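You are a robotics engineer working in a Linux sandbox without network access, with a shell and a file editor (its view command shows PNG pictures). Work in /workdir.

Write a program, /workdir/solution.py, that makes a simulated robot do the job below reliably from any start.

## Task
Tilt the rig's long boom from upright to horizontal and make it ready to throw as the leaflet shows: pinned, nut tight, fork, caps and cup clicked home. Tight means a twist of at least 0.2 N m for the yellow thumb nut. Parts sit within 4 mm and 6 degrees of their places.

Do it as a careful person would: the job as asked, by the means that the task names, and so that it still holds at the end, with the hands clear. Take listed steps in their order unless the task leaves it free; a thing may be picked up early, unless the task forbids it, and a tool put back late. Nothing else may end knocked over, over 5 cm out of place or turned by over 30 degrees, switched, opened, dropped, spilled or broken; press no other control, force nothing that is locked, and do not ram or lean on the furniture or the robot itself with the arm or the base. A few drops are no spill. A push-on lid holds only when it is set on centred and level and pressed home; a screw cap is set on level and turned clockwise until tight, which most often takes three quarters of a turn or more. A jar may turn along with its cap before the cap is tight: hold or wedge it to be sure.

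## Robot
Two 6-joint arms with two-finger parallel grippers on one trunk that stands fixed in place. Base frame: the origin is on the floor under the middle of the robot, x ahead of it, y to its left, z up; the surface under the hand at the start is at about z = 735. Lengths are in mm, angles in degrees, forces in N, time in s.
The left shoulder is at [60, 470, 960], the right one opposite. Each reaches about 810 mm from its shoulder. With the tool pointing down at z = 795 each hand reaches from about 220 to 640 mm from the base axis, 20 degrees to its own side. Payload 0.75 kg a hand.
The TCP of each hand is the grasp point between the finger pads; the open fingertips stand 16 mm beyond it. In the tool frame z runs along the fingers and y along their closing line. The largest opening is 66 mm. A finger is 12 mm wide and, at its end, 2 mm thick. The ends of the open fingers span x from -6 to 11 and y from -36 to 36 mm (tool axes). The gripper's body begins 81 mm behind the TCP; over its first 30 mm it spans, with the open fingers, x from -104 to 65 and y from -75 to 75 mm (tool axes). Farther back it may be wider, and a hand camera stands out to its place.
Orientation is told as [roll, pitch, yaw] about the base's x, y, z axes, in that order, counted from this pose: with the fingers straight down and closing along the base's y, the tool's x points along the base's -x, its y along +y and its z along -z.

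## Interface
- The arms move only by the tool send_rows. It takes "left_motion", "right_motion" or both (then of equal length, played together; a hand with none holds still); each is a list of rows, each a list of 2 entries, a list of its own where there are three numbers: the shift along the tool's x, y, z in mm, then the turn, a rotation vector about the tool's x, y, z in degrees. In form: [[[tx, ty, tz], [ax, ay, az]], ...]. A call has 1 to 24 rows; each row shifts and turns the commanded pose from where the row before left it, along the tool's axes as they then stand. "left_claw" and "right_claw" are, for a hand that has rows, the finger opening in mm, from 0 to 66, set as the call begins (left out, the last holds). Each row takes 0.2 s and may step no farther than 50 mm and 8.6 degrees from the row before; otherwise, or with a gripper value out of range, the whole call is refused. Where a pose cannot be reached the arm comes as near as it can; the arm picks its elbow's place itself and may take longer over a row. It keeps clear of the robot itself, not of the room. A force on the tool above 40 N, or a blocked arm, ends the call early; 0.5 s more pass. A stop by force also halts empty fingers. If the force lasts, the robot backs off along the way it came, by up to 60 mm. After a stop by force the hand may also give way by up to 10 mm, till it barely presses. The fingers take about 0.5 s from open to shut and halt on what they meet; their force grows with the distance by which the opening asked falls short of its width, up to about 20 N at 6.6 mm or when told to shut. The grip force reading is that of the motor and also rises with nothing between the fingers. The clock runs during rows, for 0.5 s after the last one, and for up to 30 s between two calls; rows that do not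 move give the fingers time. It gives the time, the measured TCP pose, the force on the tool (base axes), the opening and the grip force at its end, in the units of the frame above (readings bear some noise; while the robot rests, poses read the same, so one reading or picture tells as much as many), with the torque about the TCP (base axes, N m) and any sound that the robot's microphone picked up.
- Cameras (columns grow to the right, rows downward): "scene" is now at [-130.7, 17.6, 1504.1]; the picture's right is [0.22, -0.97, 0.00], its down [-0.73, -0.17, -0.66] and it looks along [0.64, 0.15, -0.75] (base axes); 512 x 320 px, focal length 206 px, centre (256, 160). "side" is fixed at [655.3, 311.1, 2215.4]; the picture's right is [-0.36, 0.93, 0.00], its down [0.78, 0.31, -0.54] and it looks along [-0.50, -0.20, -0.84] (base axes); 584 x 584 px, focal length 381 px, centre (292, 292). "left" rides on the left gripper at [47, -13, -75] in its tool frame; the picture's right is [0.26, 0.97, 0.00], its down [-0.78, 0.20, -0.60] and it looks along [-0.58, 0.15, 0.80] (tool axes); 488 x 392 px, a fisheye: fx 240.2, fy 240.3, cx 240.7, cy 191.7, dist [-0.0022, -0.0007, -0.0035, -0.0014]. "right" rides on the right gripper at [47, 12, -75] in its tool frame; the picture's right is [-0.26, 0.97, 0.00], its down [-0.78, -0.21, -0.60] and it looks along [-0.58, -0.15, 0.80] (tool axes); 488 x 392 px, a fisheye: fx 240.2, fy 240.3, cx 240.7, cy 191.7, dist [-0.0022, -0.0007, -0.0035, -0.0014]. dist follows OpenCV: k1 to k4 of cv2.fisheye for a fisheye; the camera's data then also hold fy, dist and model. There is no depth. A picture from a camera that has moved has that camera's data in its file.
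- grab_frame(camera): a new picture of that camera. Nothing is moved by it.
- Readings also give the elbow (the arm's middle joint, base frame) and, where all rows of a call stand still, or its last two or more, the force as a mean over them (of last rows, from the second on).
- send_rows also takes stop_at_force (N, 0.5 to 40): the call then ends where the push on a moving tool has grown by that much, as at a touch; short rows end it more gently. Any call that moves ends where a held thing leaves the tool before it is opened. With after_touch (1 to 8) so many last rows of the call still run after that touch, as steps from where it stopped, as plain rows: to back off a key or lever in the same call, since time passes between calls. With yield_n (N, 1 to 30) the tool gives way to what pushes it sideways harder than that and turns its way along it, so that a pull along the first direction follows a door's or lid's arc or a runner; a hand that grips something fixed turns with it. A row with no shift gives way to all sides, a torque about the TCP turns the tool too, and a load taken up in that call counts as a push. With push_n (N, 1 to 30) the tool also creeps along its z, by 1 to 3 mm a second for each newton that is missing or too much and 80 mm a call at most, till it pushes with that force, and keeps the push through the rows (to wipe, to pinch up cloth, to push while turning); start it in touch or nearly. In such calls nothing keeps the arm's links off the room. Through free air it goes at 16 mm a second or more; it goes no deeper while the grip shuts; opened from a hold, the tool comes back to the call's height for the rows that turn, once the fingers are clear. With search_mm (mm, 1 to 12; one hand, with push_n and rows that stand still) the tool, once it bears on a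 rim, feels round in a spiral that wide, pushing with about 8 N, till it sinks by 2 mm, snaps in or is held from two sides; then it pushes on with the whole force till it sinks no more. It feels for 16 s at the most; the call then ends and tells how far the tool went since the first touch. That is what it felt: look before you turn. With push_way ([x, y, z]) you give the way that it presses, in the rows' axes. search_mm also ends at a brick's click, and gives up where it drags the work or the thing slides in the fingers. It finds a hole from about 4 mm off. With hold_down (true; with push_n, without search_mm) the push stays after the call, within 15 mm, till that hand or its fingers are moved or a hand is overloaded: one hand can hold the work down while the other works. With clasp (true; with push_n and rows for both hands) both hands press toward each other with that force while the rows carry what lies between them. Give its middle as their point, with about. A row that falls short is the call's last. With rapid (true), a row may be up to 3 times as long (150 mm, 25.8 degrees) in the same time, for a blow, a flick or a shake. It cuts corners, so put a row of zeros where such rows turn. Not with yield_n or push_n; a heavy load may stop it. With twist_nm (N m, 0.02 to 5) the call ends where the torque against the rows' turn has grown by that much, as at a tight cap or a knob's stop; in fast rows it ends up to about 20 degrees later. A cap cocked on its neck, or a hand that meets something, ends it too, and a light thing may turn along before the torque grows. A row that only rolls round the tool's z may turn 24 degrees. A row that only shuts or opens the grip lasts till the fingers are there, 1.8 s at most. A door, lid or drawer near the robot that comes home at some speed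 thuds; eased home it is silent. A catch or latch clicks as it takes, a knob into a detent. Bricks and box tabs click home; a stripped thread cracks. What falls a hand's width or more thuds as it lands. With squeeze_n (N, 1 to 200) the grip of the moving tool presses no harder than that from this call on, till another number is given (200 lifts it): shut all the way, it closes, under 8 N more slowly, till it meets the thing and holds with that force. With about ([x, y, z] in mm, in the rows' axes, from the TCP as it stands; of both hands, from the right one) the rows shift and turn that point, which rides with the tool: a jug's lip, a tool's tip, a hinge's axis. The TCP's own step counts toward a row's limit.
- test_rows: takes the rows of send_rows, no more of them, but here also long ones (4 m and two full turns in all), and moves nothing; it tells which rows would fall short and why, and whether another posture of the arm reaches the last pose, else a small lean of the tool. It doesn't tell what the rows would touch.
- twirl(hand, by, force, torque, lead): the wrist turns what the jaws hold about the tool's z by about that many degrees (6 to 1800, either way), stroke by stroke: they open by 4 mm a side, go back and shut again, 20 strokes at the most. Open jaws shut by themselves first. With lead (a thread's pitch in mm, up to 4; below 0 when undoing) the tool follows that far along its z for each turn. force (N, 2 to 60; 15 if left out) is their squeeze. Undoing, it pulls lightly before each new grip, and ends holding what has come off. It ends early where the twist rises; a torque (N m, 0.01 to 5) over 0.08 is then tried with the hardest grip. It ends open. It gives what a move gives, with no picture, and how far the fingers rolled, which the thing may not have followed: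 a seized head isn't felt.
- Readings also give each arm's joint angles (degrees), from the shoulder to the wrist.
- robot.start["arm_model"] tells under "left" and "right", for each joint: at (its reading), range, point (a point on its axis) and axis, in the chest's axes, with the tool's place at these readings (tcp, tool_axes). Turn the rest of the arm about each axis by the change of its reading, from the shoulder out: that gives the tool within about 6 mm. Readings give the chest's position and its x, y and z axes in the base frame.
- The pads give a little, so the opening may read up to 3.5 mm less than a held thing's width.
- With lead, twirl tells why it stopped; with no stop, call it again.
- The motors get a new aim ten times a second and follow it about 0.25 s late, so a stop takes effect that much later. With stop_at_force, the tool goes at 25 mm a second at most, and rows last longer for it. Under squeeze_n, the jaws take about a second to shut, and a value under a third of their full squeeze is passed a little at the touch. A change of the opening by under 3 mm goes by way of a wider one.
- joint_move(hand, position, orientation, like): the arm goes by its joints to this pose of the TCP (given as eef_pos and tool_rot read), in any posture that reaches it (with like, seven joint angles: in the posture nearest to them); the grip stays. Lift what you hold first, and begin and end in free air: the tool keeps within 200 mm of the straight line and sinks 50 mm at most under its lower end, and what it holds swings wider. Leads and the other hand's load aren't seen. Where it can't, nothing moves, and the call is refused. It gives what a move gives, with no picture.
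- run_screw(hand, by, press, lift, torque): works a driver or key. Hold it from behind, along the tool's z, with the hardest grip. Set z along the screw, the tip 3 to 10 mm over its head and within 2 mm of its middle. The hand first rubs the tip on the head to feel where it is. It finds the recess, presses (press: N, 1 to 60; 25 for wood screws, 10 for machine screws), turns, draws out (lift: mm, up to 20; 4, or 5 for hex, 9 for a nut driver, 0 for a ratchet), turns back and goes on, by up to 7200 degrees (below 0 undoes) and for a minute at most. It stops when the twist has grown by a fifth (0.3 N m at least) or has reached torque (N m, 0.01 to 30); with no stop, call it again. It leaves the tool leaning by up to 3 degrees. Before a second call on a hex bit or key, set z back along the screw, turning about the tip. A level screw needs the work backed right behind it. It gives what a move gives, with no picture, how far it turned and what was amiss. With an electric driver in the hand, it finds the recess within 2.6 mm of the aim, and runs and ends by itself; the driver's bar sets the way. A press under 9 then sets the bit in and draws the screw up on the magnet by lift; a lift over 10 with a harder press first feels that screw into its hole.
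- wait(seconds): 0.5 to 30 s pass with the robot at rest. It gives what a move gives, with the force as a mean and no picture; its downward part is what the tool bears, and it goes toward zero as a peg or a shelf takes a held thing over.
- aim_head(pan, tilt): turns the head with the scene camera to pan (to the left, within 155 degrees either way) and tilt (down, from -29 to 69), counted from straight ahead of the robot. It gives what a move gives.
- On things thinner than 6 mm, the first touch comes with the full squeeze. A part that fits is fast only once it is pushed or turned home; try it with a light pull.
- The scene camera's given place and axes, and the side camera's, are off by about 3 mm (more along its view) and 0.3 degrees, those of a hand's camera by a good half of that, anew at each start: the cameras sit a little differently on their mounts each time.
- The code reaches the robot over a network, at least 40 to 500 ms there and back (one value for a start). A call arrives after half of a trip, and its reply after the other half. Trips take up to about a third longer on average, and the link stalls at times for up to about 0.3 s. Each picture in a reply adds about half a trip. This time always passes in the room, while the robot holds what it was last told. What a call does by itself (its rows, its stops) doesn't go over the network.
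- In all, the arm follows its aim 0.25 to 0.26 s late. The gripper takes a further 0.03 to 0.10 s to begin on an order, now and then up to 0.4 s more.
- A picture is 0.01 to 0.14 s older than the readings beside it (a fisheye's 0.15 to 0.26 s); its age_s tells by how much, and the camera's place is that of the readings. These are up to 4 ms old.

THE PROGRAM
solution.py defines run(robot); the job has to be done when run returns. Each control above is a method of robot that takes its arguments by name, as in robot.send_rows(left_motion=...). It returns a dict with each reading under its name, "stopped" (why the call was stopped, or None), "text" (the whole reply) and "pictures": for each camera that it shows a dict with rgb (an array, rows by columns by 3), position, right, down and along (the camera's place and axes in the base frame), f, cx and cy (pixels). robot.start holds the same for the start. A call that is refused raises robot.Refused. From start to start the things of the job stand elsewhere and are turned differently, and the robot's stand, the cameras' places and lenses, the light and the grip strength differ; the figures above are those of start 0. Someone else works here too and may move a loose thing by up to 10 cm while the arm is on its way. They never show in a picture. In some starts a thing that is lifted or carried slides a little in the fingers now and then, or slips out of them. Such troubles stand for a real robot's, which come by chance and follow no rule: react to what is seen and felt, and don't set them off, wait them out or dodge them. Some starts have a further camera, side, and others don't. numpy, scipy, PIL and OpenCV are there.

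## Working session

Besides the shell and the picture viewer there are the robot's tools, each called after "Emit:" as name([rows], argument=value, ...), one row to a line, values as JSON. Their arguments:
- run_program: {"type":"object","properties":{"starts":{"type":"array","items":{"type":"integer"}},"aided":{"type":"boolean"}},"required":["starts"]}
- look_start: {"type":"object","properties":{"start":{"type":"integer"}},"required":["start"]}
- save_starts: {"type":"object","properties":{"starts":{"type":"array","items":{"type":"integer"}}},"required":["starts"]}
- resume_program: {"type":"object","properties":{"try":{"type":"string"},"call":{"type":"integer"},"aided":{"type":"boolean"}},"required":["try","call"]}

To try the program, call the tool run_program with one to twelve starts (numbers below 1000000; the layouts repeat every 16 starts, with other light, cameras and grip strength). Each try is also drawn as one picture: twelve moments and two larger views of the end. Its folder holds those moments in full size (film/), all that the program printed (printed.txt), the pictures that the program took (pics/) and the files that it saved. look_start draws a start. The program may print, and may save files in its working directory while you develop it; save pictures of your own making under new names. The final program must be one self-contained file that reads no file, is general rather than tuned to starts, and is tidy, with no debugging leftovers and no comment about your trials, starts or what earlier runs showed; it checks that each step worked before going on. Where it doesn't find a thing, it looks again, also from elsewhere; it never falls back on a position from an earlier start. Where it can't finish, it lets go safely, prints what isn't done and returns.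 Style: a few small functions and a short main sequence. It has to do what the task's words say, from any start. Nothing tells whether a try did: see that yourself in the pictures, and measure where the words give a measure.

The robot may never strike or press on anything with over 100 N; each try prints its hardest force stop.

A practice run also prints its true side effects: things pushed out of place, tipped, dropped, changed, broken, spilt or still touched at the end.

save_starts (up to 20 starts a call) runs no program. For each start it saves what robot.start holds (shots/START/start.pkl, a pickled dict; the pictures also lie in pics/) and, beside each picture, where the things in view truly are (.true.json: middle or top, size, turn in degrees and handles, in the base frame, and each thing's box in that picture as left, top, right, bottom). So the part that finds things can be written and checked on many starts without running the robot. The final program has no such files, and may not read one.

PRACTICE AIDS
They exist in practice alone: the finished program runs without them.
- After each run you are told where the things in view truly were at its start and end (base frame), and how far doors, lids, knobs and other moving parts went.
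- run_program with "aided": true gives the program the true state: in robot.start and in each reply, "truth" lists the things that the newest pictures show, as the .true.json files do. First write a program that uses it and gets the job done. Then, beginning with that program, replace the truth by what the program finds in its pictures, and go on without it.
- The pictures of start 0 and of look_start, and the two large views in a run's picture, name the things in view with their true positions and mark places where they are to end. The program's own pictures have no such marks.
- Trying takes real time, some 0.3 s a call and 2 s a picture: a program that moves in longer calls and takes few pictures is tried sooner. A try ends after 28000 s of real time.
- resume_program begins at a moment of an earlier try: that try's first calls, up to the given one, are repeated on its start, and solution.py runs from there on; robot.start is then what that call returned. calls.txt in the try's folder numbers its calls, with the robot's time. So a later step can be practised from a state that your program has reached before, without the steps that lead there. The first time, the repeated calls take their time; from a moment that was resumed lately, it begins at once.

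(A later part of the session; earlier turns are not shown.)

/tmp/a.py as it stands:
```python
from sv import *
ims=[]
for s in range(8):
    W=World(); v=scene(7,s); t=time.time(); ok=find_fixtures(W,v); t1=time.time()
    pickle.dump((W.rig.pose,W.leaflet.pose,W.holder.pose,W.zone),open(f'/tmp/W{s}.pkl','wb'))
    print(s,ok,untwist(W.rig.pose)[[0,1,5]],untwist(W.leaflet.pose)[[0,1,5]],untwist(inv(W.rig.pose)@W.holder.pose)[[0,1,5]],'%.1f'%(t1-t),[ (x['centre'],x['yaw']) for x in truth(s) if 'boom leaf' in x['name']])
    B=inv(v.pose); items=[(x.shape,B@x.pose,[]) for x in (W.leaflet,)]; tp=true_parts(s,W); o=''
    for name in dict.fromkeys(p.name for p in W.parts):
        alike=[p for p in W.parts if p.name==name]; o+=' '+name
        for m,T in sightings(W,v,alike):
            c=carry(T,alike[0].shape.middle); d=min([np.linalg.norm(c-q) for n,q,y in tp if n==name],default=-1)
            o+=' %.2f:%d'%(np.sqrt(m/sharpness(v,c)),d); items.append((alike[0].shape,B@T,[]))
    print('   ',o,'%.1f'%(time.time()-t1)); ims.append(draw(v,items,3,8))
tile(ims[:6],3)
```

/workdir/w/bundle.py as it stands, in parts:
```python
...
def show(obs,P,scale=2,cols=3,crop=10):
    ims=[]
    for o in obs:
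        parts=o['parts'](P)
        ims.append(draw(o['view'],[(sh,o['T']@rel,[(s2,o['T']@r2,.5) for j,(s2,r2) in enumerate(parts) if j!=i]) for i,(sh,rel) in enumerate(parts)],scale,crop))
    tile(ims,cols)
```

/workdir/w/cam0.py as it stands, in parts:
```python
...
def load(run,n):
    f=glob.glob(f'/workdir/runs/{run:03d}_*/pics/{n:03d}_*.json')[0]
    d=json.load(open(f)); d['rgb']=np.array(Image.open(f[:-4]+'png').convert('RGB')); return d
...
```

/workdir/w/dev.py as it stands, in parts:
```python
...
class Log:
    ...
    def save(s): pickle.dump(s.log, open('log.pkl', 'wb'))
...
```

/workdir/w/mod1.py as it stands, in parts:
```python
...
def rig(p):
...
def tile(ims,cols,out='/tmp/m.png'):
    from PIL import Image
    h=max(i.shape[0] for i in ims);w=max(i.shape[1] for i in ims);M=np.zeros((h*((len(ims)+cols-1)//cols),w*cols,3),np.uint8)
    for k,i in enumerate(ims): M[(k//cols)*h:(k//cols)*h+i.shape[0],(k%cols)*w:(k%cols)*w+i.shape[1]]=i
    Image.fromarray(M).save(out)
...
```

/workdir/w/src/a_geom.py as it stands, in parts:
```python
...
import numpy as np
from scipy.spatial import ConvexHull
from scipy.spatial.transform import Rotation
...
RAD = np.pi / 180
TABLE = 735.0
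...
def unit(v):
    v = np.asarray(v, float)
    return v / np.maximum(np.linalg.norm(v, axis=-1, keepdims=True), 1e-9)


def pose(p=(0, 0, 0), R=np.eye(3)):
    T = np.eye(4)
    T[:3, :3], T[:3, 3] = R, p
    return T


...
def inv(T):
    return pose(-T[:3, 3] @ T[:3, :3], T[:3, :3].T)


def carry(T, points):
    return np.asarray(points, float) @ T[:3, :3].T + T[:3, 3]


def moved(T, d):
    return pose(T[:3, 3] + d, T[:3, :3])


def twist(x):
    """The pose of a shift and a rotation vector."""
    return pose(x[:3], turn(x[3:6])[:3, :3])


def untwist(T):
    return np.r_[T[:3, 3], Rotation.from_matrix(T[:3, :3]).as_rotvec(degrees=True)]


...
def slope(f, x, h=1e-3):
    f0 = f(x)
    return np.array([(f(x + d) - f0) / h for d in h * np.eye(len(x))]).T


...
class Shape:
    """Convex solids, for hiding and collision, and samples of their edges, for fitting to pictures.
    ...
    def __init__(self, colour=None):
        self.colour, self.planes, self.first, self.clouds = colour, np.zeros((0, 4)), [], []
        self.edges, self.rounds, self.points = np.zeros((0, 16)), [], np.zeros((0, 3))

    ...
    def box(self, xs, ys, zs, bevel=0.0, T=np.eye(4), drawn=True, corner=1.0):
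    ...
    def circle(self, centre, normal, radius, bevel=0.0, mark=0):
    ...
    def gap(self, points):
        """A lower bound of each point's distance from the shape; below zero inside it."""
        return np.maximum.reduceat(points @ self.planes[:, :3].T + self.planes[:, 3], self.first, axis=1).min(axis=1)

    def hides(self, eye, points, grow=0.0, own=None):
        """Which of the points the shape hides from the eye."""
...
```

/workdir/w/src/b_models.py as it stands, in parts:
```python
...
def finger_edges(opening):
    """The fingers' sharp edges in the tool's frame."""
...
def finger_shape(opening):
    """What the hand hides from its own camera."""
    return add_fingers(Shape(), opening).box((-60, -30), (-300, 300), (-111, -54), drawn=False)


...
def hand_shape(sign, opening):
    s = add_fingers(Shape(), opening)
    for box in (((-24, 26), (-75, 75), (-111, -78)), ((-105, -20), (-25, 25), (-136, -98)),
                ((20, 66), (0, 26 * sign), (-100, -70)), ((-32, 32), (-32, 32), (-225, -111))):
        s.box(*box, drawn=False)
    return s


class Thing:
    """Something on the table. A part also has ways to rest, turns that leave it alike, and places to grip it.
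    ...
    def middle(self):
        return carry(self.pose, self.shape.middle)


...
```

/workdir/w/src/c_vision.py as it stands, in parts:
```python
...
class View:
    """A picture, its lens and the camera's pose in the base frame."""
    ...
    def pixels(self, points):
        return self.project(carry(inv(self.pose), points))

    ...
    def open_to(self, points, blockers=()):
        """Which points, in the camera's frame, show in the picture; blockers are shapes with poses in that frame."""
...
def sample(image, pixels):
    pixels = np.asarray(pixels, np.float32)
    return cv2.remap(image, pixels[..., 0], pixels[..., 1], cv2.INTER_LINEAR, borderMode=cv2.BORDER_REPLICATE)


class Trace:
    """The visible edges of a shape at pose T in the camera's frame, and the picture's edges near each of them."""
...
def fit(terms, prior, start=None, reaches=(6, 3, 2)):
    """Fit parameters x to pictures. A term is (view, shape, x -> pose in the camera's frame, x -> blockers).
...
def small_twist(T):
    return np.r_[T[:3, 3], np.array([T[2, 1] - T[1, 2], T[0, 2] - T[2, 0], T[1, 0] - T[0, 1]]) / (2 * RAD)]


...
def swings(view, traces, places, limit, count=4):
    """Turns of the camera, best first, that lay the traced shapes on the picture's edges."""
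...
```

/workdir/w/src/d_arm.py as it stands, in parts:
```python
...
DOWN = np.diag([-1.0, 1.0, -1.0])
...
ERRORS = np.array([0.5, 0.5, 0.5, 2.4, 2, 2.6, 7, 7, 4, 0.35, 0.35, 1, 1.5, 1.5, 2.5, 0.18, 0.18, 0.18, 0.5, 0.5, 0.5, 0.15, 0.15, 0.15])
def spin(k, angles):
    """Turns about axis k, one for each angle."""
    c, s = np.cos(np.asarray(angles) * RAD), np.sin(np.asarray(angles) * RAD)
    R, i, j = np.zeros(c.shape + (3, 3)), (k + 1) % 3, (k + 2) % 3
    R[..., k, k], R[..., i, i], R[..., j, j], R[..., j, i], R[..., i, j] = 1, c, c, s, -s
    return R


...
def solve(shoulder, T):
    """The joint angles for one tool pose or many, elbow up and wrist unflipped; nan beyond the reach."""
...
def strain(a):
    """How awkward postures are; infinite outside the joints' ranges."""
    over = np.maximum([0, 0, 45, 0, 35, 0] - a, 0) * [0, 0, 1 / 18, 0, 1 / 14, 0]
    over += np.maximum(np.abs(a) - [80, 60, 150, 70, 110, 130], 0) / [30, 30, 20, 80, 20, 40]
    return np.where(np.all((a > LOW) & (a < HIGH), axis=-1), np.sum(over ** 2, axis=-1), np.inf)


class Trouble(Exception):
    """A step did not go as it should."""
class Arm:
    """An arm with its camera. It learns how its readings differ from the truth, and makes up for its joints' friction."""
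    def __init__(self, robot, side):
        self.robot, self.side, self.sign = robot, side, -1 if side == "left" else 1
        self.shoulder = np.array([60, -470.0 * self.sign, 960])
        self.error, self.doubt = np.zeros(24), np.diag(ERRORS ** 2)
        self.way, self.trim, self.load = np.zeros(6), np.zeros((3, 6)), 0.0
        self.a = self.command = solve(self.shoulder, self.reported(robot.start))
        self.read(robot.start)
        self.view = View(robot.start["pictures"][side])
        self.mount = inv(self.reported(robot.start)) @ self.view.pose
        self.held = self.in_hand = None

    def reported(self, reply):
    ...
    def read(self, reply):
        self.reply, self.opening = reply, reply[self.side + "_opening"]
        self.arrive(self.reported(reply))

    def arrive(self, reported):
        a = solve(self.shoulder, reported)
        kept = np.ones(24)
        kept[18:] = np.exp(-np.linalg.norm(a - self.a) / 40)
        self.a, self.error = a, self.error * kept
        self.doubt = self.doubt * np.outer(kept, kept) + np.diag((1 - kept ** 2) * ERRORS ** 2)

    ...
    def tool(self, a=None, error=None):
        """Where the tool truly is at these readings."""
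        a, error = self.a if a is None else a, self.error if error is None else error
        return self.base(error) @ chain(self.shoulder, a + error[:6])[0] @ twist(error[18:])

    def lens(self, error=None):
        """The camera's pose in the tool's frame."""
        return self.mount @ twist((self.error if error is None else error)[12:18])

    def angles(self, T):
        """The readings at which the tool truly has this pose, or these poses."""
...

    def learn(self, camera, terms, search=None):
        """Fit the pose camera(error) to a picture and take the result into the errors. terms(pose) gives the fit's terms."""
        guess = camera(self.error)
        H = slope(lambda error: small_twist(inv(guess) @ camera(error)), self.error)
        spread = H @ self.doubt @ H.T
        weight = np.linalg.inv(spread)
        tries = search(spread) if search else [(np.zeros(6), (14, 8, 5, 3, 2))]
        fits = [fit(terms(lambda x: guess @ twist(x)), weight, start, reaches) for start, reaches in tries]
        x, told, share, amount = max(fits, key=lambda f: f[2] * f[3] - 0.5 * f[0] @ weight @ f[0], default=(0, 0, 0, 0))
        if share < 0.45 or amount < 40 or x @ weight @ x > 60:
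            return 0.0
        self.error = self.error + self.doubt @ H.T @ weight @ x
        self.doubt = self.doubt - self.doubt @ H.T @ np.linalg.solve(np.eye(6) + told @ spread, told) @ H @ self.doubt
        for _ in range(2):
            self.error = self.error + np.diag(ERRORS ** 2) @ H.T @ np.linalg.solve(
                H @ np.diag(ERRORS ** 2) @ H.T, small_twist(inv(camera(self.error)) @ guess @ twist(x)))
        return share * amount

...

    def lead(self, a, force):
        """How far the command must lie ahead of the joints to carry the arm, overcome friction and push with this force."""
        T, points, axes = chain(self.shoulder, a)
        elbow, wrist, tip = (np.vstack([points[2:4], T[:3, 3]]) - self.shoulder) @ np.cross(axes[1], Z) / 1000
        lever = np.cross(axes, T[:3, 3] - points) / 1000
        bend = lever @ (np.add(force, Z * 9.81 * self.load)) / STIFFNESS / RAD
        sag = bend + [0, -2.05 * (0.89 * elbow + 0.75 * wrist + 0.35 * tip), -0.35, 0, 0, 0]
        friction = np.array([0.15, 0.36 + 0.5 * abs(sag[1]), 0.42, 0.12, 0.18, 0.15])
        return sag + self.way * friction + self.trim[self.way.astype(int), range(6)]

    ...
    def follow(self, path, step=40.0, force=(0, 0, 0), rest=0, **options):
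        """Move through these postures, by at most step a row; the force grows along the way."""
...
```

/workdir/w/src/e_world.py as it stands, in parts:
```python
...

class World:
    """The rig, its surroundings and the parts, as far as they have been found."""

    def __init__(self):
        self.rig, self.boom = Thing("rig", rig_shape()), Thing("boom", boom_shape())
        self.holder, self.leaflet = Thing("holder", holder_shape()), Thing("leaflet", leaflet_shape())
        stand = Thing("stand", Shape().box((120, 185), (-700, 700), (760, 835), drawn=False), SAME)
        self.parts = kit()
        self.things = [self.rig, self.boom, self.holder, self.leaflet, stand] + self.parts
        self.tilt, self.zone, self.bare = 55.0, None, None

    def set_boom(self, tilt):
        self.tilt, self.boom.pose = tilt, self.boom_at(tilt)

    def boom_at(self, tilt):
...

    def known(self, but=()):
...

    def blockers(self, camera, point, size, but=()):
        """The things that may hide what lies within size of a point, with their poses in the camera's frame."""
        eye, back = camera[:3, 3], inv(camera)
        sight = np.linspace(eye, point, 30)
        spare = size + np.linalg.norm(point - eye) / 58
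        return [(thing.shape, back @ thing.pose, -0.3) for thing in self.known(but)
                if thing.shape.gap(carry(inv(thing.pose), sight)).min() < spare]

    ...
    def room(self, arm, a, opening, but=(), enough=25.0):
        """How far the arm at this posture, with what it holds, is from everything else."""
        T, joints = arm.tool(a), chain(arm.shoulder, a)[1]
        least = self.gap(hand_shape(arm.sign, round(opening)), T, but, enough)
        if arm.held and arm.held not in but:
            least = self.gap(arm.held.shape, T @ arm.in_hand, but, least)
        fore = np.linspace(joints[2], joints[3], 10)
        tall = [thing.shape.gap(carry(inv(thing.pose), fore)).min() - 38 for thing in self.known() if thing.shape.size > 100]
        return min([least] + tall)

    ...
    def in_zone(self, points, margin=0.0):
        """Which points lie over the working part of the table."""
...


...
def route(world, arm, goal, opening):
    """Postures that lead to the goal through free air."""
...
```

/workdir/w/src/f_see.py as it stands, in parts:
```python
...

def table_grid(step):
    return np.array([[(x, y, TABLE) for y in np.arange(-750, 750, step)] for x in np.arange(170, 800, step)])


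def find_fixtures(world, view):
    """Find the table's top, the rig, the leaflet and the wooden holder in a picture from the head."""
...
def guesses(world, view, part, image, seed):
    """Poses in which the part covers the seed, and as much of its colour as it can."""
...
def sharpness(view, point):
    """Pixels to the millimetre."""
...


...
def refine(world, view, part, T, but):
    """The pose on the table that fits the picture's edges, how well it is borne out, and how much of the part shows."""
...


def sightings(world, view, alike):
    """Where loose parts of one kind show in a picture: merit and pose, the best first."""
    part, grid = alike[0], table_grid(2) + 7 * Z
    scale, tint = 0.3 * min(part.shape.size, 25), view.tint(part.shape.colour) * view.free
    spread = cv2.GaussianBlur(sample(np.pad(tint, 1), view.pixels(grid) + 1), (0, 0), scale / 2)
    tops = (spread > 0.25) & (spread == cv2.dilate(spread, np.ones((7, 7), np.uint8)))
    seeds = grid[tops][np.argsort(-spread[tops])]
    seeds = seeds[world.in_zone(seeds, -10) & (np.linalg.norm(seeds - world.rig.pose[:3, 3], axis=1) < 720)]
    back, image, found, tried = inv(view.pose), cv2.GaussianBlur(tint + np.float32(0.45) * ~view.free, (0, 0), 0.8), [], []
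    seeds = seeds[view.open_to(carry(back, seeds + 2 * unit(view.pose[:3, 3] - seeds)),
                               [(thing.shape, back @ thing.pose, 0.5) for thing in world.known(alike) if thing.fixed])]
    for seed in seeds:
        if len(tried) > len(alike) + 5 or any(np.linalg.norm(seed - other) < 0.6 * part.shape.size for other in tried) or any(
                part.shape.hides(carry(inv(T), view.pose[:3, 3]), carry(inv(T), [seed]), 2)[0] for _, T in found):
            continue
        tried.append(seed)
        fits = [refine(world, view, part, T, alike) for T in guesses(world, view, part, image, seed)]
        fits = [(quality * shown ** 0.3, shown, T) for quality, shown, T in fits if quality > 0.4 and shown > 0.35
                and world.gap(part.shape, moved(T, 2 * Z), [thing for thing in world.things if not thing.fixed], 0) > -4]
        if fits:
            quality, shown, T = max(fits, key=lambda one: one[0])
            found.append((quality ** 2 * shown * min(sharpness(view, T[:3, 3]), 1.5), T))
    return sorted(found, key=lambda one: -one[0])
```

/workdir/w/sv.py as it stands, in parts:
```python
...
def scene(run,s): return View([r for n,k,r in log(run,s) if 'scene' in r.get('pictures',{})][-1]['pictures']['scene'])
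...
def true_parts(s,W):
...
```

View /tmp/m.png

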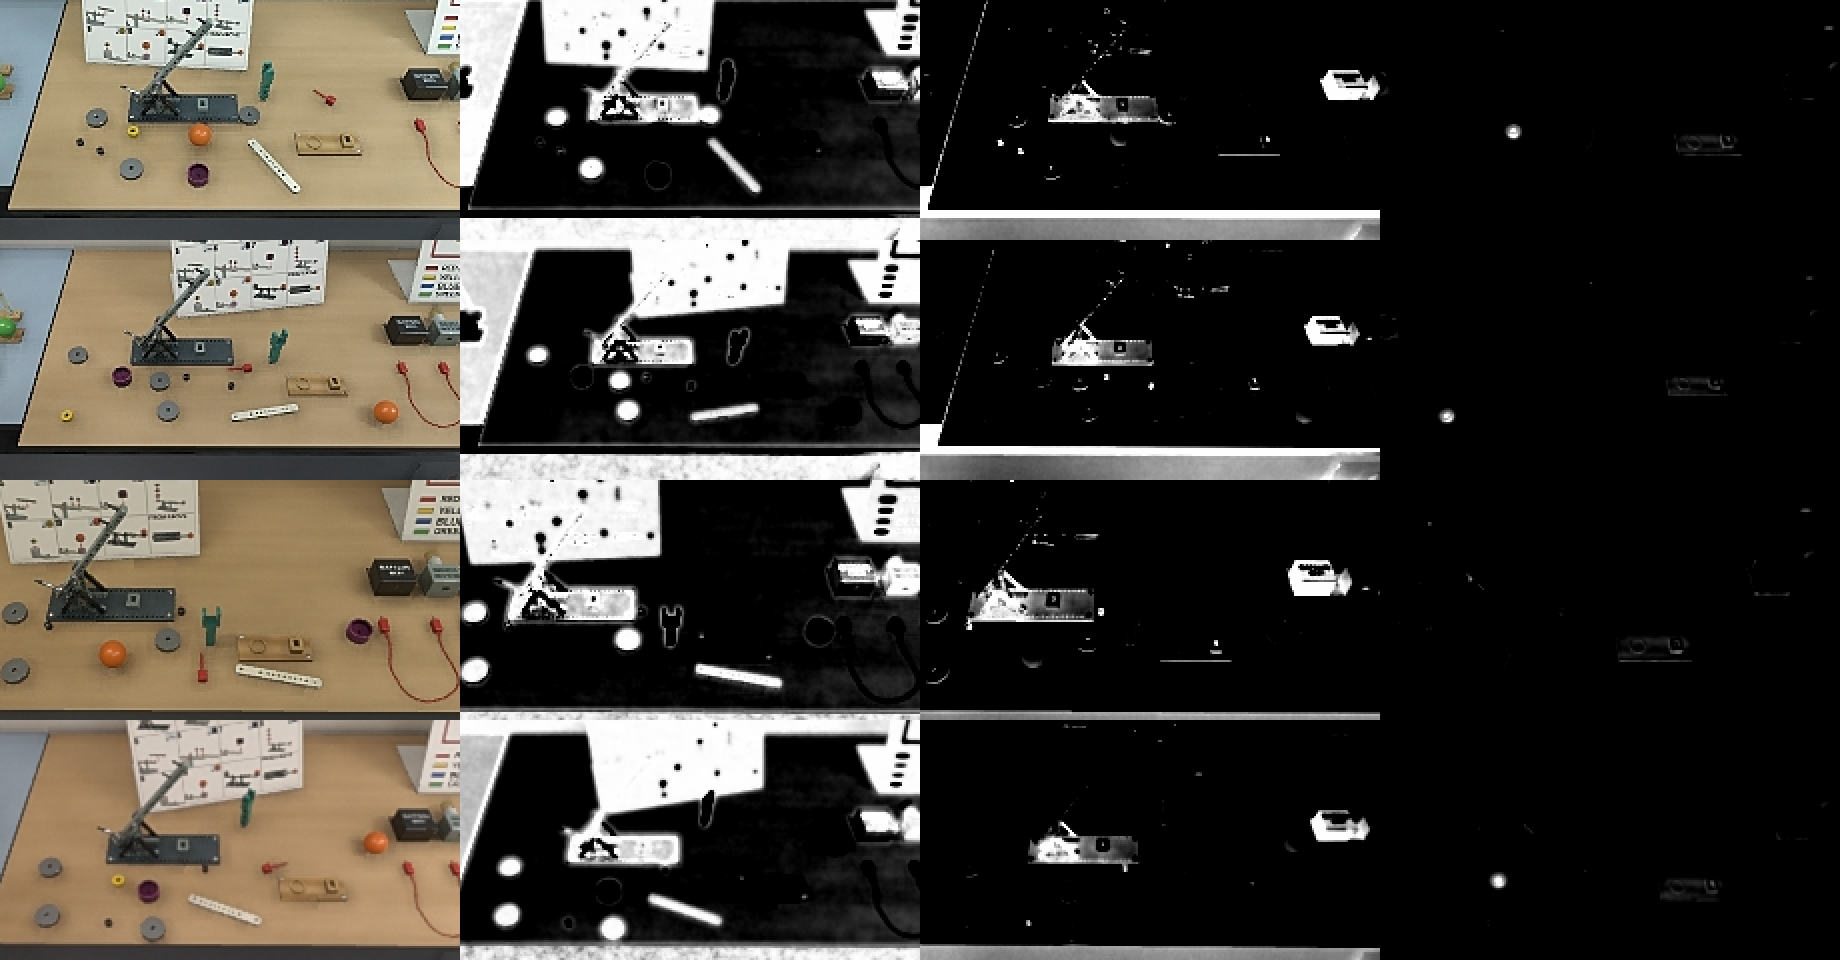

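```bash
cd /workdir/w; python - <<'E'
p='src/f_see.py'; s=open(p).read()
s=s.replace('''def table_grid(step):
    return np.array([[(x, y, TABLE) for y in np.arange(-750, 750, step)] for x in np.arange(170, 800, step)])
''','''def table_grid(step):
    x, y = np.mgrid[170:800:step, -750:750:step]
    return np.dstack([x, y, np.full(x.shape, TABLE)])
''')
i=s.index("def sightings(")
s=s[:i]+'''def seeds(world, view, alike, tint):
    """Places on the table where a patch of a part's colour and breadth stands out, the clearest first."""
    grid, blur = table_grid(2) + 7 * Z, 0.17 * min(np.sort(alike[0].shape.high - alike[0].shape.low)[1], 40)
    top = sample(np.pad(tint, 1), view.pixels(grid) + 1)
    patch = cv2.GaussianBlur(top, (0, 0), blur / 1.4) - 0.8 * cv2.GaussianBlur(top, (0, 0), blur * 2.5)
    tops = (patch > 0.12) & (patch == cv2.dilate(patch, np.ones((7, 7), np.uint8)))
    found, back = grid[tops][np.argsort(-patch[tops])], inv(view.pose)
    found = found[world.in_zone(found, -10) & (np.linalg.norm(found - world.rig.pose[:3, 3], axis=1) < world.range)]
    found = np.vstack([part.middle() for part in alike if part.pose is not None] + [found])
    return found[view.open_to(carry(back, found + 3 * unit(view.pose[:3, 3] - found)),
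                              [(thing.shape, back @ thing.pose, 1) for thing in world.known(alike) if thing.fixed or thing.merit > 0.05])]


def sightings(world, view, alike):
    """Where loose parts of one kind show in a picture: merit and pose, the best first."""
    part, tint, found, tried = alike[0], view.tint(alike[0].shape.colour) * view.free, [], []
    image = cv2.GaussianBlur(tint + np.float32(0.45) * ~view.free, (0, 0), 0.8)
    for seed in seeds(world, view, alike, tint):
        if len(tried) > len(alike) + 3 or any(np.linalg.norm(seed - other) < 0.6 * part.shape.size for other in tried) or any(
                part.shape.hides(carry(inv(T), view.pose[:3, 3]), carry(inv(T), [seed]), 3)[0] for _, T in found):
            continue
        tried.append(seed)
        fits = [refine(world, view, part, T, alike) for T in guesses(world, view, part, image, seed)]
        fits = [(quality * shown ** 0.3, shown, T) for quality, shown, T in fits if quality > 0.45 and shown > 0.35
                and world.gap(part.shape, moved(T, 2 * Z), world.loose(), 0) > -4]
        if fits:
            quality, shown, T = max(fits, key=lambda one: one[0])
            found.append((quality ** 3 * shown * min(sharpness(view, T[:3, 3]), 1.0), T))
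    return sorted(found, key=lambda one: -one[0])


def notice(world, view, parts):
    """Bring the places of these loose parts, and of their like, up to date. Returns the parts that show."""
    shown = []
    for name in ("ball", "cup", "nut", "fork", "pin", "disc", "extension", "cap"):
        alike = [part for part in world.loose() if part.name == name]
        if not any(part in parts for part in alike):
            continue
        new = []
        for merit, T in sightings(world, view, alike):
            same = [part for part in alike if part.pose is not None and part not in shown
                    and np.linalg.norm(part.middle() - carry(T, part.shape.middle)) < part.shape.size + 6]
            if not same:
                new.append((merit, T))
                continue
            shown.append(same[0])
            if merit > 0.7 * same[0].merit or not stays(world, view, same[0]):
                same[0].pose, same[0].merit = T, merit
        for part in alike:
            if part.pose is not None and part not in shown and not stays(world, view, part):
                part.pose, part.merit = None, 0.0
        for merit, T in new:
            worst = min([part for part in alike if part not in shown], key=lambda part: part.merit, default=None)
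            if worst and merit > worst.merit:
                worst.pose, worst.merit = T, merit
                shown.append(worst)
    return shown


def stays(world, view, part):
    """Whether a part may still be where it was, going by this picture."""
    quality, shown, T = refine(world, view, part, part.pose, [part])
    if shown < 0.6 or sharpness(view, part.middle()) < 0.55:
        return True
    return quality > 0.45 and np.linalg.norm(T[:3, 3] - part.pose[:3, 3]) < 5


def locate(world, arm):
    """Correct the arm's errors, and the boom's tilt, by what its camera shows of the rig."""
    view, guess = arm.view, arm.view.pose
    places = {world.rig: lambda x: world.rig.pose, world.boom: lambda x: world.boom_at(world.tilt + x[6])}

    def terms(camera):
        def term(thing):
            near = [other for other in world.known([thing]) if other.fixed or other.merit > 0.05]
            return view, thing.shape, lambda x: inv(camera(x)) @ places[thing](x), lambda x: [
                (other.shape, inv(camera(x)) @ other.pose, 1.0) for other in near if other not in (world.leaflet, world.stand)]
        return [term(thing) for thing in places]

    def search(spread):
        far = np.linalg.norm(world.rig.middle() - guess[:3, 3])
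        limit = 2 * np.sqrt(np.trace(spread[3:, 3:]) + np.trace(spread[:3, :3]) / (far * RAD) ** 2)
        local = [inv(guess) @ thing.pose for thing in places]
        traces = [Trace(view, thing.shape, T, reach=0) for thing, T in zip(places, local)]
        if sum(trace.weight.sum() for trace in traces) < 40:
            return []
        turns = swings(view, traces, local, min(limit, 8), 4 if limit > 4 else 1) if limit > 2 else []
        return [(np.r_[0, 0, 0, swing, 0], (8, 5, 3, 2)) for swing in turns] + [(np.zeros(7), (6, 3, 2))]

    amount, (change,) = arm.learn(lambda error: arm.tool(error=error) @ arm.lens(error), terms, search, [world.play])
    world.set_boom(world.tilt + change)
    arm.aimed()
    return amount


def look(world, arm, parts=()):
    """Take a picture with the hand's camera and learn from it. Returns those of the loose parts that show."""
    view = arm.photo()
    locate(world, arm)
    return notice(world, view, parts)


def outlook(world, arm, a, points):
    """How sharply the camera would show each point from this posture."""
    view = copy.copy(arm.view)
    view.pose = arm.tool(a) @ arm.lens()
    back, rays = inv(view.pose), view.pose[:3, 3] - points
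    far = np.linalg.norm(rays, axis=1)
    seen = view.open_to(carry(back, points + 6 * unit(rays)), [(thing.shape, back @ thing.pose, 0) for thing in world.known() if thing.fixed])
    return seen * view.focal[0] / far * np.clip(rays[:, 2] / far / 0.6, 0.2, 1)


def vantage(world, arm, points, weights, distance):
    """A posture, well clear of everything, from which the camera shows the most of these points, and its worth."""
    rng, n = world.rng, 500
    targets = points[rng.choice(len(points), n, p=weights / weights.sum())]
    heading = np.arctan2(*(targets - arm.shoulder)[:, 1::-1].T) / RAD + rng.normal(size=n) * 35
    R = spin(2, heading) @ spin(1, -rng.uniform(-15, 45, n)) @ DOWN @ spin(2, rng.normal(size=n) * 35)
    sight = unit(np.c_[rng.uniform(-0.45, 0.45, n), rng.uniform(-0.65, -0.1, n), np.ones(n)]) * distance * rng.uniform(0.8, 1.6, (n, 1))
    T = np.tile(np.eye(4), (n, 1, 1))
    T[:, :3, :3], T[:, :3, 3] = R, targets - np.einsum("nij,nj->ni", R, carry(arm.lens(), sight))
    postures = arm.angles(T)
    postures = postures[(strain(postures) < 2) & (T[:, 2, 3] > TABLE + world.ceiling())][:130]
    marks = carry(world.rig.pose, world.rig.shape.points[::25])
    worths = []
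    for a in postures:
        sharp = np.minimum(outlook(world, arm, a, np.vstack([points, marks])) * distance / arm.view.focal[0], 1)
        worth = sharp[:len(points)] ** 2 @ weights / weights.sum() * (0.6 + 0.4 * min(2 * sharp[len(points):].mean(), 1))
        worths.append(worth * np.exp(-0.1 * strain(a) - np.linalg.norm(a - arm.a) / 700))
    for k in np.argsort(worths)[::-1]:
        if world.room(arm, postures[k], 66, enough=40) >= 35:
            return postures[k], worths[k]
    return None, 0.0


def go(world, arm, goal, claw=None):
    """Take the arm through free air to a posture, after the other arm has made way."""
    for other in world.arms:
        if other is not arm:
            park(world, other)
    travel(world, arm, goal, claw)


def travel(world, arm, goal, claw=None):
    path = route(world, arm, goal, max(arm.opening, claw or 0))
    arm.follow(path[:-1] + [goal + (path[-2] - goal) * 0.1] if len(path) > 1 else path, 25 if arm.held else 36, claw=claw, rest=2)


def park(world, arm):
    if np.abs(arm.a - arm.home).max() > 6:
        travel(world, arm, arm.home)


def survey(world, parts, near=None):
    """Look round the table, first near this place, till these parts have shown clearly."""
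    points = table_grid(30).reshape(-1, 3) + 12 * Z
    points = points[world.in_zone(points, 5) & (np.linalg.norm(points - world.rig.pose[:3, 3], axis=1) < world.range)]
    points = points[[world.gap(SPECK, pose(point), world.loose(), 0) >= 0 for point in points]]
    unseen = np.exp(-np.linalg.norm(points - (world.rig.middle() if near is None else near), axis=1) / (400 if near is None else 100))
    for _ in range(12):
        missing = [part for part in parts if part.merit < 0.15]
        if not missing:
            return
        hints = np.array([part.middle() for part in missing if part.pose is not None]).reshape(-1, 3)
        weights = np.r_[unseen / unseen.sum() * (len(missing) - len(hints) + 0.1), np.ones(len(hints))]
        choices = [(*vantage(world, arm, np.vstack([points, hints]), weights, 230), arm) for arm in world.arms if not arm.held]
        goal, worth, arm = max(choices, key=lambda one: one[1] * (1 if np.abs(one[2].a - one[2].home).max() < 6 else 1.3))
        if worth > 0:
            go(world, arm, goal, 66)
            look(world, arm, world.loose())
            unseen *= 1 - 0.9 * np.minimum(outlook(world, arm, arm.a, points) / 0.8, 1) ** 2


def begin(robot):
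    """Clear the head's view, find the rig and the parts, and let each arm learn its errors."""
    world = World([Arm(robot, side) for side in ("left", "right")])
    for arm in world.arms:
        arm.learn_mount()
        T = arm.tool()
        arm.follow([arm.angles(pose((240, T[1, 3] - 60 * arm.sign, max(T[2, 3], 1010)), T[:3, :3])), arm.home])
    for pan, tilt in ((0, 52), (12, 46), (-12, 58)):
        robot.aim_head(pan=pan, tilt=tilt)
        view = View(robot.grab_frame(camera="scene")["pictures"]["scene"])
        if find_fixtures(world, view):
            break
    else:
        raise Trouble("the rig is not to be seen")
    notice(world, view, world.parts)
    marks = carry(world.rig.pose, world.rig.shape.points[::12])
    for arm in world.arms:
        for _ in range(5):
            goal, worth = vantage(world, arm, marks, np.ones(len(marks)), 230)
            if worth > 0:
                go(world, arm, goal, 66)
                look(world, arm, world.loose())
            if arm.sightings >= 2:
                break
    survey(world, world.parts)
    return world
'''
s=s.replace("arm.follow(path[:-1] + [goal + (path[-2] - goal) * 0.1] if len(path) > 1 else path, 25","arm.follow(path, 25")
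open(p,'w').write(s)

p='src/e_world.py'; s=open(p).read()
s=s.replace("def __init__(self):","def __init__(self, arms):")
s=s.replace("        stand = Thing(","        self.stand = Thing(").replace("self.leaflet, stand]","self.leaflet, self.stand]")
s=s.replace("        self.tilt, self.zone, self.bare = 55.0, None, None\n","        self.arms, self.rng = arms, np.random.default_rng(0)\n        self.tilt, self.play, self.zone, self.range = 55.0, 0.3, None, 590.0\n")
s=s.replace('''    def blockers(''','''    def loose(self):
        return [part for part in self.parts if not part.fixed and all(part is not arm.held for arm in self.arms)]

    def ceiling(self):
        """How high a thing may stand that has not been seen clearly."""
        return max([30] + [2 * part.shape.size + 25 for part in self.loose() if part.merit < 0.15 and part.name != "extension"])

    def blockers(''')
s=s.replace("class World:","SPECK = Shape().box((-2, 2), (-2, 2), (-2, 2), drawn=False)\n\n\nclass World:")
open(p,'w').write(s)

p='src/d_arm.py'; s=open(p).read()
i,j=s.index("    def learn(self"),s.index("    def lead(")
s=s[:i]+'''    def learn(self, camera, terms, search, extra=()):
        """Fit the pose camera(error), and further unknowns with these spreads, to a picture; take the result into the errors.

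        terms(pose) gives the fit's terms and search(spread) its starts. Returns the amount of edges found and the further unknowns.
        """
        guess = camera(self.error)
        H = slope(lambda error: small_twist(inv(guess) @ camera(error)), self.error)
        spread = H @ self.doubt @ H.T
        weight = np.linalg.inv(block_diag(spread, *np.square(extra)))
        fits = [fit(terms(lambda x: guess @ twist(x)), weight, start, reaches) for start, reaches in search(spread)]
        x, told, share, amount = max(fits, key=lambda f: f[2] * f[3] - 0.5 * f[0] @ weight @ f[0], default=(0, 0, 0, 0))
        if share < 0.5 or amount < 40 or x @ weight @ x > 60:
            return 0.0, np.zeros(len(extra))
        gain = self.doubt @ H.T @ weight[:6, :6]
        self.error = self.error + gain @ x[:6]
        self.doubt = self.doubt - gain @ (spread - np.linalg.inv(told + weight)[:6, :6]) @ gain.T
        for _ in range(2):
            self.error = self.error + np.diag(ERRORS ** 2) @ H.T @ np.linalg.solve(
                H @ np.diag(ERRORS ** 2) @ H.T, small_twist(inv(camera(self.error)) @ guess @ twist(x)))
        return share * amount, x[6:]

    def learn_mount(self):
        """Find by the fingers' edges how the camera sits on the hand."""
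        edges = finger_edges(self.opening)
        self.learn(self.lens, lambda lens: [(self.view, edges, lambda x: inv(lens(x)), lambda x: [])],
                   lambda spread: [(np.zeros(6), (14, 8, 5, 3, 2))])
        self.aimed()

    def photo(self):
        """A picture taken at rest."""
        for _ in range(4):
            before, self.view = self.a, View(self.robot.grab_frame(camera=self.side)["pictures"][self.side])
            self.arrive(self.view.pose @ inv(self.mount))
            if np.abs(self.a - before).max() < 0.1:
                break
        return self.aimed()

    def aimed(self):
        """The last picture, with the camera's pose and the hand's parts as they are now believed."""
        self.view.pose, back = self.tool() @ self.lens(), inv(self.lens())
        self.view.fingers = [(finger_shape(round(self.opening)), back, 1.0)]
        if self.held:
            self.view.fingers.append((self.held.shape, back @ self.in_hand, 1.0))
        return self.view

'''+s[j:]
s=s.replace("        self.held = self.in_hand = None\n","        self.home = solve(self.shoulder, pose((270, -500 * self.sign, 1010), DOWN))\n        self.held, self.in_hand, self.sightings = None, None, 0\n")
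open(p,'w').write(s)
p='src/f_see.py'; s=open(p).read()
s=s.replace("    world.set_boom(world.tilt + change)\n","    world.set_boom(world.tilt + change)\n    arm.sightings += amount > 150\n")
open(p,'w').write(s)
p='src/a_geom.py'; s=open(p).read()
s=s.replace("from scipy.spatial import ConvexHull","from scipy.linalg import block_diag\nfrom scipy.spatial import ConvexHull"); open(p,'w').write(s)
E
cat > hook.py <<'E'
"debug hooks: wrap functions of the src modules"
import sys,time,pickle,copy,os,re,traceback
sys.path[:0]=['/workdir/w','/workdir/w/src']
import numpy as np, cv2
from dev import Log
MODS=[]
def wrap(name,after=None,before=None):
    mods=[m for n,m in sys.modules.items() if re.match(r'[a-z]_[a-z]+$',n) and hasattr(m,name) and '/w/src' in getattr(m,'__file__','')]
    f=getattr(mods[0],name)
    def g(*a,**k):
        t=time.time(); c=before(*a,**k) if before else None
        r=f(*a,**k)
        if after: after(r,time.time()-t,c,*a,**k)
        return r
    for m in mods: setattr(m,name,g)
OUT=[None]
def say(*a):
    if OUT[0] is None: OUT[0]=open('trace.txt','a')
    print(*a,file=OUT[0],flush=True)
N=[0]
def overlay(world,arm,tag='',view=None):
    import f_see as S
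    from mod1 import draw
    from PIL import Image
    v=view or arm.view; B=S.inv(v.pose); N[0]+=1; f=v.fingers
    items=[(t.shape,B@t.pose,[(o.shape,B@o.pose,-.3) for o in world.known([t,world.stand])]) for t in world.known([world.stand])]
    im=(255*(np.clip(v.rgb,0,255)/255)**.8).astype(np.uint8); im=cv2.resize(im,None,fx=2,fy=2,interpolation=cv2.INTER_CUBIC)
    def dots(sh,T,bl,col):
        for u in S.Trace(v,sh,T,bl,0).pixels: cv2.circle(im,tuple(np.round(((u+.5)*2-.5)*8).astype(int)),5,col,-1,cv2.LINE_AA,3)
    for sh,T,bl in items: dots(sh,T,bl,(0,255,0))
    if arm and arm.held:
        v.fingers=f[:1]; dots(arm.held.shape,S.inv(arm.lens())@arm.in_hand,[],(0,255,255)); v.fingers=f
    Image.fromarray(im[::-1,::-1] if v.dist is not None else im).save(f'o{N[0]:03d}.jpg',quality=88); return N[0]
E
cat > ov.py <<'E'
import sys,glob
from PIL import Image, ImageDraw
run=glob.glob(f'/workdir/runs/{int(sys.argv[1]):03d}_start{sys.argv[2]}')[0]; cols=int(sys.argv[3]); sc=float(sys.argv[4])
ims=[]
for n in sys.argv[5:]:
    crop=None
    if ':' in n: n,c=n.split(':'); crop=tuple(map(int,c.split(',')))
    for k in (range(int(n.split('-')[0]),int(n.split('-')[1])+1) if '-' in n else [int(n)]):
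        try: im=Image.open(f'{run}/o{k:03d}.jpg')
        except Exception: continue
        if crop: im=im.crop(crop)
        im=im.resize((int(im.width*sc),int(im.height*sc)),Image.LANCZOS); ImageDraw.Draw(im).text((2,2),str(k),fill=(255,0,0),font_size=16); ims.append(im)
w=max(i.width for i in ims);h=max(i.height for i in ims)
M=Image.new('RGB',(w*cols,h*((len(ims)+cols-1)//cols)))
for k,i in enumerate(ims): M.paste(i,((k%cols)*w,(k//cols)*h))
M.save('/tmp/m.png')
E
cat > ../solution.py <<'E'
import sys; sys.path[:0]=['/workdir/w','/workdir/w/src']
from hook import *
import f_see as S
from sv import true_parts
def looked(r,dt,c,world,arm,parts=()):
    s=int(os.getcwd().split('start')[-1]); tp=true_parts(s,world)
    say('look',arm.side,overlay(world,arm),'%.1fs'%dt,arm.a.round(),' '.join('%s%s %.2f:%.0f'%(p.name[:3],'*'*(p in r),p.merit,min([np.linalg.norm(p.middle()-q) for n,q,y in tp if n==p.name])) for p in world.loose() if p.pose is not None))
wrap('look',looked)
wrap('locate',lambda r,dt,c,world,arm: say(' locate %.0f %.1fs'%(r,dt),S.untwist(S.inv(c)@arm.view.pose).round(1),'tilt %.2f'%world.tilt),lambda world,arm:arm.view.pose.copy())
wrap('vantage',lambda r,dt,*a: say(' vantage %.2f %.1fs'%(r[1],dt)))
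def run(robot):
    robot=Log(robot)
    try: world=S.begin(robot)
    finally: robot.save()
E
sed -i 's/World()/World([])/' /tmp/a.py; cat > /tmp/b.py <<'E'
from sv import *
def world(s):
    W=World([]); W.rig.pose,W.leaflet.pose,W.holder.pose,W.zone=pickle.load(open(f'/tmp/W{s}.pkl','rb')); W.set_boom(55); return W
for s in range(8):
    W=world(s); v=scene(7,s); t=time.time(); notice(W,v,W.parts); tp=true_parts(s,W)
    print(s,'%.1f'%(time.time()-t),' '.join('%s %.3f:%.0f'%(p.name[:3],p.merit,min([np.linalg.norm(p.middle()-q) for n,q,y in tp if n==p.name])) for p in W.loose() if p.pose is not None))
E
python - < /tmp/b.py
```

```text
0 6.6 for 0.036:71 pin 0.028:3 ext 0.095:7 cap 0.123:3 cap 0.112:3 cup 0.094:2 dis 0.068:2 dis 0.058:2 dis 0.031:3 nut 0.065:2 bal 0.124:4
1 7.6 for 0.041:1 pin 0.043:1 ext 0.083:4 cap 0.124:1 cap 0.112:2 cup 0.069:2 dis 0.061:2 dis 0.058:2 dis 0.053:4 nut 0.036:3 bal 0.104:4
2 5.7 for 0.028:5 pin 0.028:0 ext 0.123:4 cap 0.054:2 cup 0.057:1 dis 0.052:0 dis 0.046:1 dis 0.037:1 nut 0.034:7 bal 0.135:4
3 5.6 pin 0.065:1 ext 0.126:5 cap 0.134:1 cap 0.067:2 cup 0.064:1 dis 0.059:1 dis 0.056:1 dis 0.051:1 bal 0.145:4
4 7.3 for 0.027:3 ext 0.092:7 cup 0.057:1 dis 0.053:3 dis 0.047:3 dis 0.030:4 nut 0.041:3 bal 0.082:5
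5 6.4 pin 0.039:1 ext 0.079:9 cap 0.150:1 cap 0.115:1 cup 0.063:3 dis 0.059:3 dis 0.057:3 dis 0.046:3 nut 0.040:2 bal 0.124:6
6 7.4 for 0.024:65 pin 0.030:1 ext 0.089:5 cap 0.061:3 cap 0.054:2 cup 0.078:2 dis 0.064:3 dis 0.058:3 dis 0.058:2 nut 0.044:2 bal 0.056:6
7 6.9 for 0.048:67 pin 0.039:1 ext 0.105:4 cap 0.042:1 cup 0.061:3 dis 0.069:1 dis 0.062:2 dis 0.059:1 nut 0.066:1 bal 0.111:5
```

```bash
cd /workdir/w; python - <<'E'
p='src/e_world.py'; s=open(p).read()
i,j=s.index("    def ceiling("),s.index("    def blockers(")
s=s[:i]+'''    def ceiling(self):
        """How high the table counts: as high as the fork while that has not been seen clearly."""
        return TABLE + max([0] + [100 for part in self.loose() if part.name == "fork" and part.merit < CLEAR])

'''+s[j:]
s=s.replace("        least = self.gap(hand_shape(arm.sign, round(opening)), T, but, enough)\n","        hand = hand_shape(arm.sign, round(opening))\n        least = self.gap(hand, T, but, min(enough, (hand.points @ T[2, :3]).min() + T[2, 3] - self.ceiling()))\n")
s=s.replace("SPECK =","CLEAR = 0.15  # the merit of a clear sighting\nSPECK =")
open(p,'w').write(s)
p='src/f_see.py'; s=open(p).read()
s=s.replace("(T[:, 2, 3] > TABLE + world.ceiling())","(T[:, 2, 3] > world.ceiling() + 50)").replace("part.merit < 0.15","part.merit < CLEAR")
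s=s.replace("quality ** 3 * shown * min(sharpness(view, T[:3, 3]), 1.0), T))","quality ** 3 * shown * np.interp(sharpness(view, T[:3, 3]), (0, 0.3, 1), (0, 0.14, 1)), T))")
s=s.replace("thing.merit > 0.05","thing.merit > 0.02").replace("other.merit > 0.05","other.merit > 0.02")
open(p,'w').write(s)
E
```

```text
(no output)
```

Emit:
run_program(starts=[10,11])

```text
start 10: the program ran to its end; ended at 195 s after 53 calls; force stops 0; side effects: none; picture: runs/008_start10/film.png
truly, at the start (base frame, mm): trigger pin middle [375.0, 228.0, 744.0], turned 12.0 degrees; boom extension middle [354.0, -8.0, 744.0], turned 95.0 degrees; throwing ball middle [532.0, -91.0, 761.0], turned -166.0 degrees; counterweight disc middle [466.0, 225.0, 741.0], turned -112.0 degrees; counterweight disc middle [466.0, 376.0, 741.0], turned -40.0 degrees; counterweight disc middle [492.0, 135.0, 741.0], turned 95.0 degrees; fork post middle [349.0, -259.0, 744.0], turned -59.0 degrees; locking cap middle [607.0, -32.0, 742.0], turned -78.0 degrees; locking cap middle [538.0, 259.0, 742.0], turned 178.0 degrees; ball cup middle [431.0, -37.0, 747.0], turned 39.0 degrees; yellow thumb nut middle [537.0, 335.0, 742.0], turned -175.0 degrees; rig boom middle [559.0, 149.0, 875.0], turned to 55.0 degrees (shut -8.0, open 58.0)
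truly, at the end (base frame, mm): trigger pin middle [375.0, 228.0, 744.0], turned 12.0 degrees; boom extension middle [354.0, -8.0, 744.0], turned 95.0 degrees; throwing ball middle [532.0, -91.0, 761.0], turned -166.0 degrees; counterweight disc middle [466.0, 225.0, 741.0], turned -112.0 degrees; counterweight disc middle [466.0, 376.0, 741.0], turned -40.0 degrees; counterweight disc middle [492.0, 135.0, 741.0], turned 95.0 degrees; fork post middle [349.0, -259.0, 744.0], turned -59.0 degrees; locking cap middle [607.0, -32.0, 742.0], turned -78.0 degrees; locking cap middle [538.0, 259.0, 742.0], turned 178.0 degrees; ball cup middle [431.0, -37.0, 747.0], turned 39.0 degrees; yellow thumb nut middle [537.0, 335.0, 742.0], turned -175.0 degrees; rig boom middle [559.0, 149.0, 875.0], turned to 55.0 degrees (shut -8.0, open 58.0); red lead middle [403.0, -480.0, 738.0]; boom leaflet middle [789.0, 120.0, 868.0], turned -102.0 degrees; green cargo ball middle [613.0, 578.0, 769.0], turned 90.0 degrees; red plug middle [505.0, -532.0, 742.0], turned -90.0 degrees
truly, parts that move: rig boom turns from -8 (shut) to 58 (open) degrees: 55 at the start, 55 to 55 on the way, 55 at the end

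start 11: the program ran to its end; ended at 202 s after 53 calls; force stops 0; side effects: none; picture: runs/008_start11/film.png
truly, at the start (base frame, mm): trigger pin middle [462.0, 321.0, 744.0], turned -77.0 degrees; boom extension middle [503.0, -49.0, 744.0], turned 114.0 degrees; throwing ball middle [339.0, -49.0, 761.0], turned 36.0 degrees; counterweight disc middle [402.0, 90.0, 741.0], turned -77.0 degrees; counterweight disc middle [316.0, 325.0, 741.0], turned 118.0 degrees; counterweight disc middle [366.0, 461.0, 741.0], turned 82.0 degrees; fork post middle [408.0, -1.0, 790.0], turned -57.0 degrees; locking cap middle [332.0, 217.0, 742.0], turned 146.0 degrees; locking cap middle [533.0, 379.0, 742.0], turned -171.0 degrees; ball cup middle [428.0, 182.0, 747.0], turned -26.0 degrees; yellow thumb nut middle [440.0, 251.0, 742.0], turned 131.0 degrees; rig boom middle [509.0, 199.0, 875.0], turned to 55.0 degrees (shut -8.0, open 58.0)
truly, at the end (base frame, mm): trigger pin middle [462.0, 321.0, 744.0], turned -77.0 degrees; boom extension middle [503.0, -49.0, 744.0], turned 114.0 degrees; throwing ball middle [339.0, -49.0, 761.0], turned 36.0 degrees; counterweight disc middle [402.0, 90.0, 741.0], turned -77.0 degrees; counterweight disc middle [316.0, 325.0, 741.0], turned 118.0 degrees; counterweight disc middle [366.0, 461.0, 741.0], turned 82.0 degrees; fork post middle [408.0, -1.0, 790.0], turned -57.0 degrees; locking cap middle [332.0, 217.0, 742.0], turned 146.0 degrees; locking cap middle [533.0, 379.0, 742.0], turned -171.0 degrees; ball cup middle [428.0, 182.0, 747.0], turned -26.0 degrees; yellow thumb nut middle [440.0, 251.0, 742.0], turned 131.0 degrees; rig boom middle [509.0, 199.0, 875.0], turned to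 55.0 degrees (shut -8.0, open 58.0); drive motor middle [451.0, 661.0, 752.0], turned -84.0 degrees; headlamp middle [382.0, 729.0, 750.0], turned -80.0 degrees; boom leaflet middle [705.0, 170.0, 868.0], turned -100.0 degrees; green cargo ball middle [563.0, 628.0, 769.0], turned 90.0 degrees
truly, parts that move: rig boom turns from -8 (shut) to 58 (open) degrees: 55 at the start, 55 to 55 on the way, 55 at the end
```

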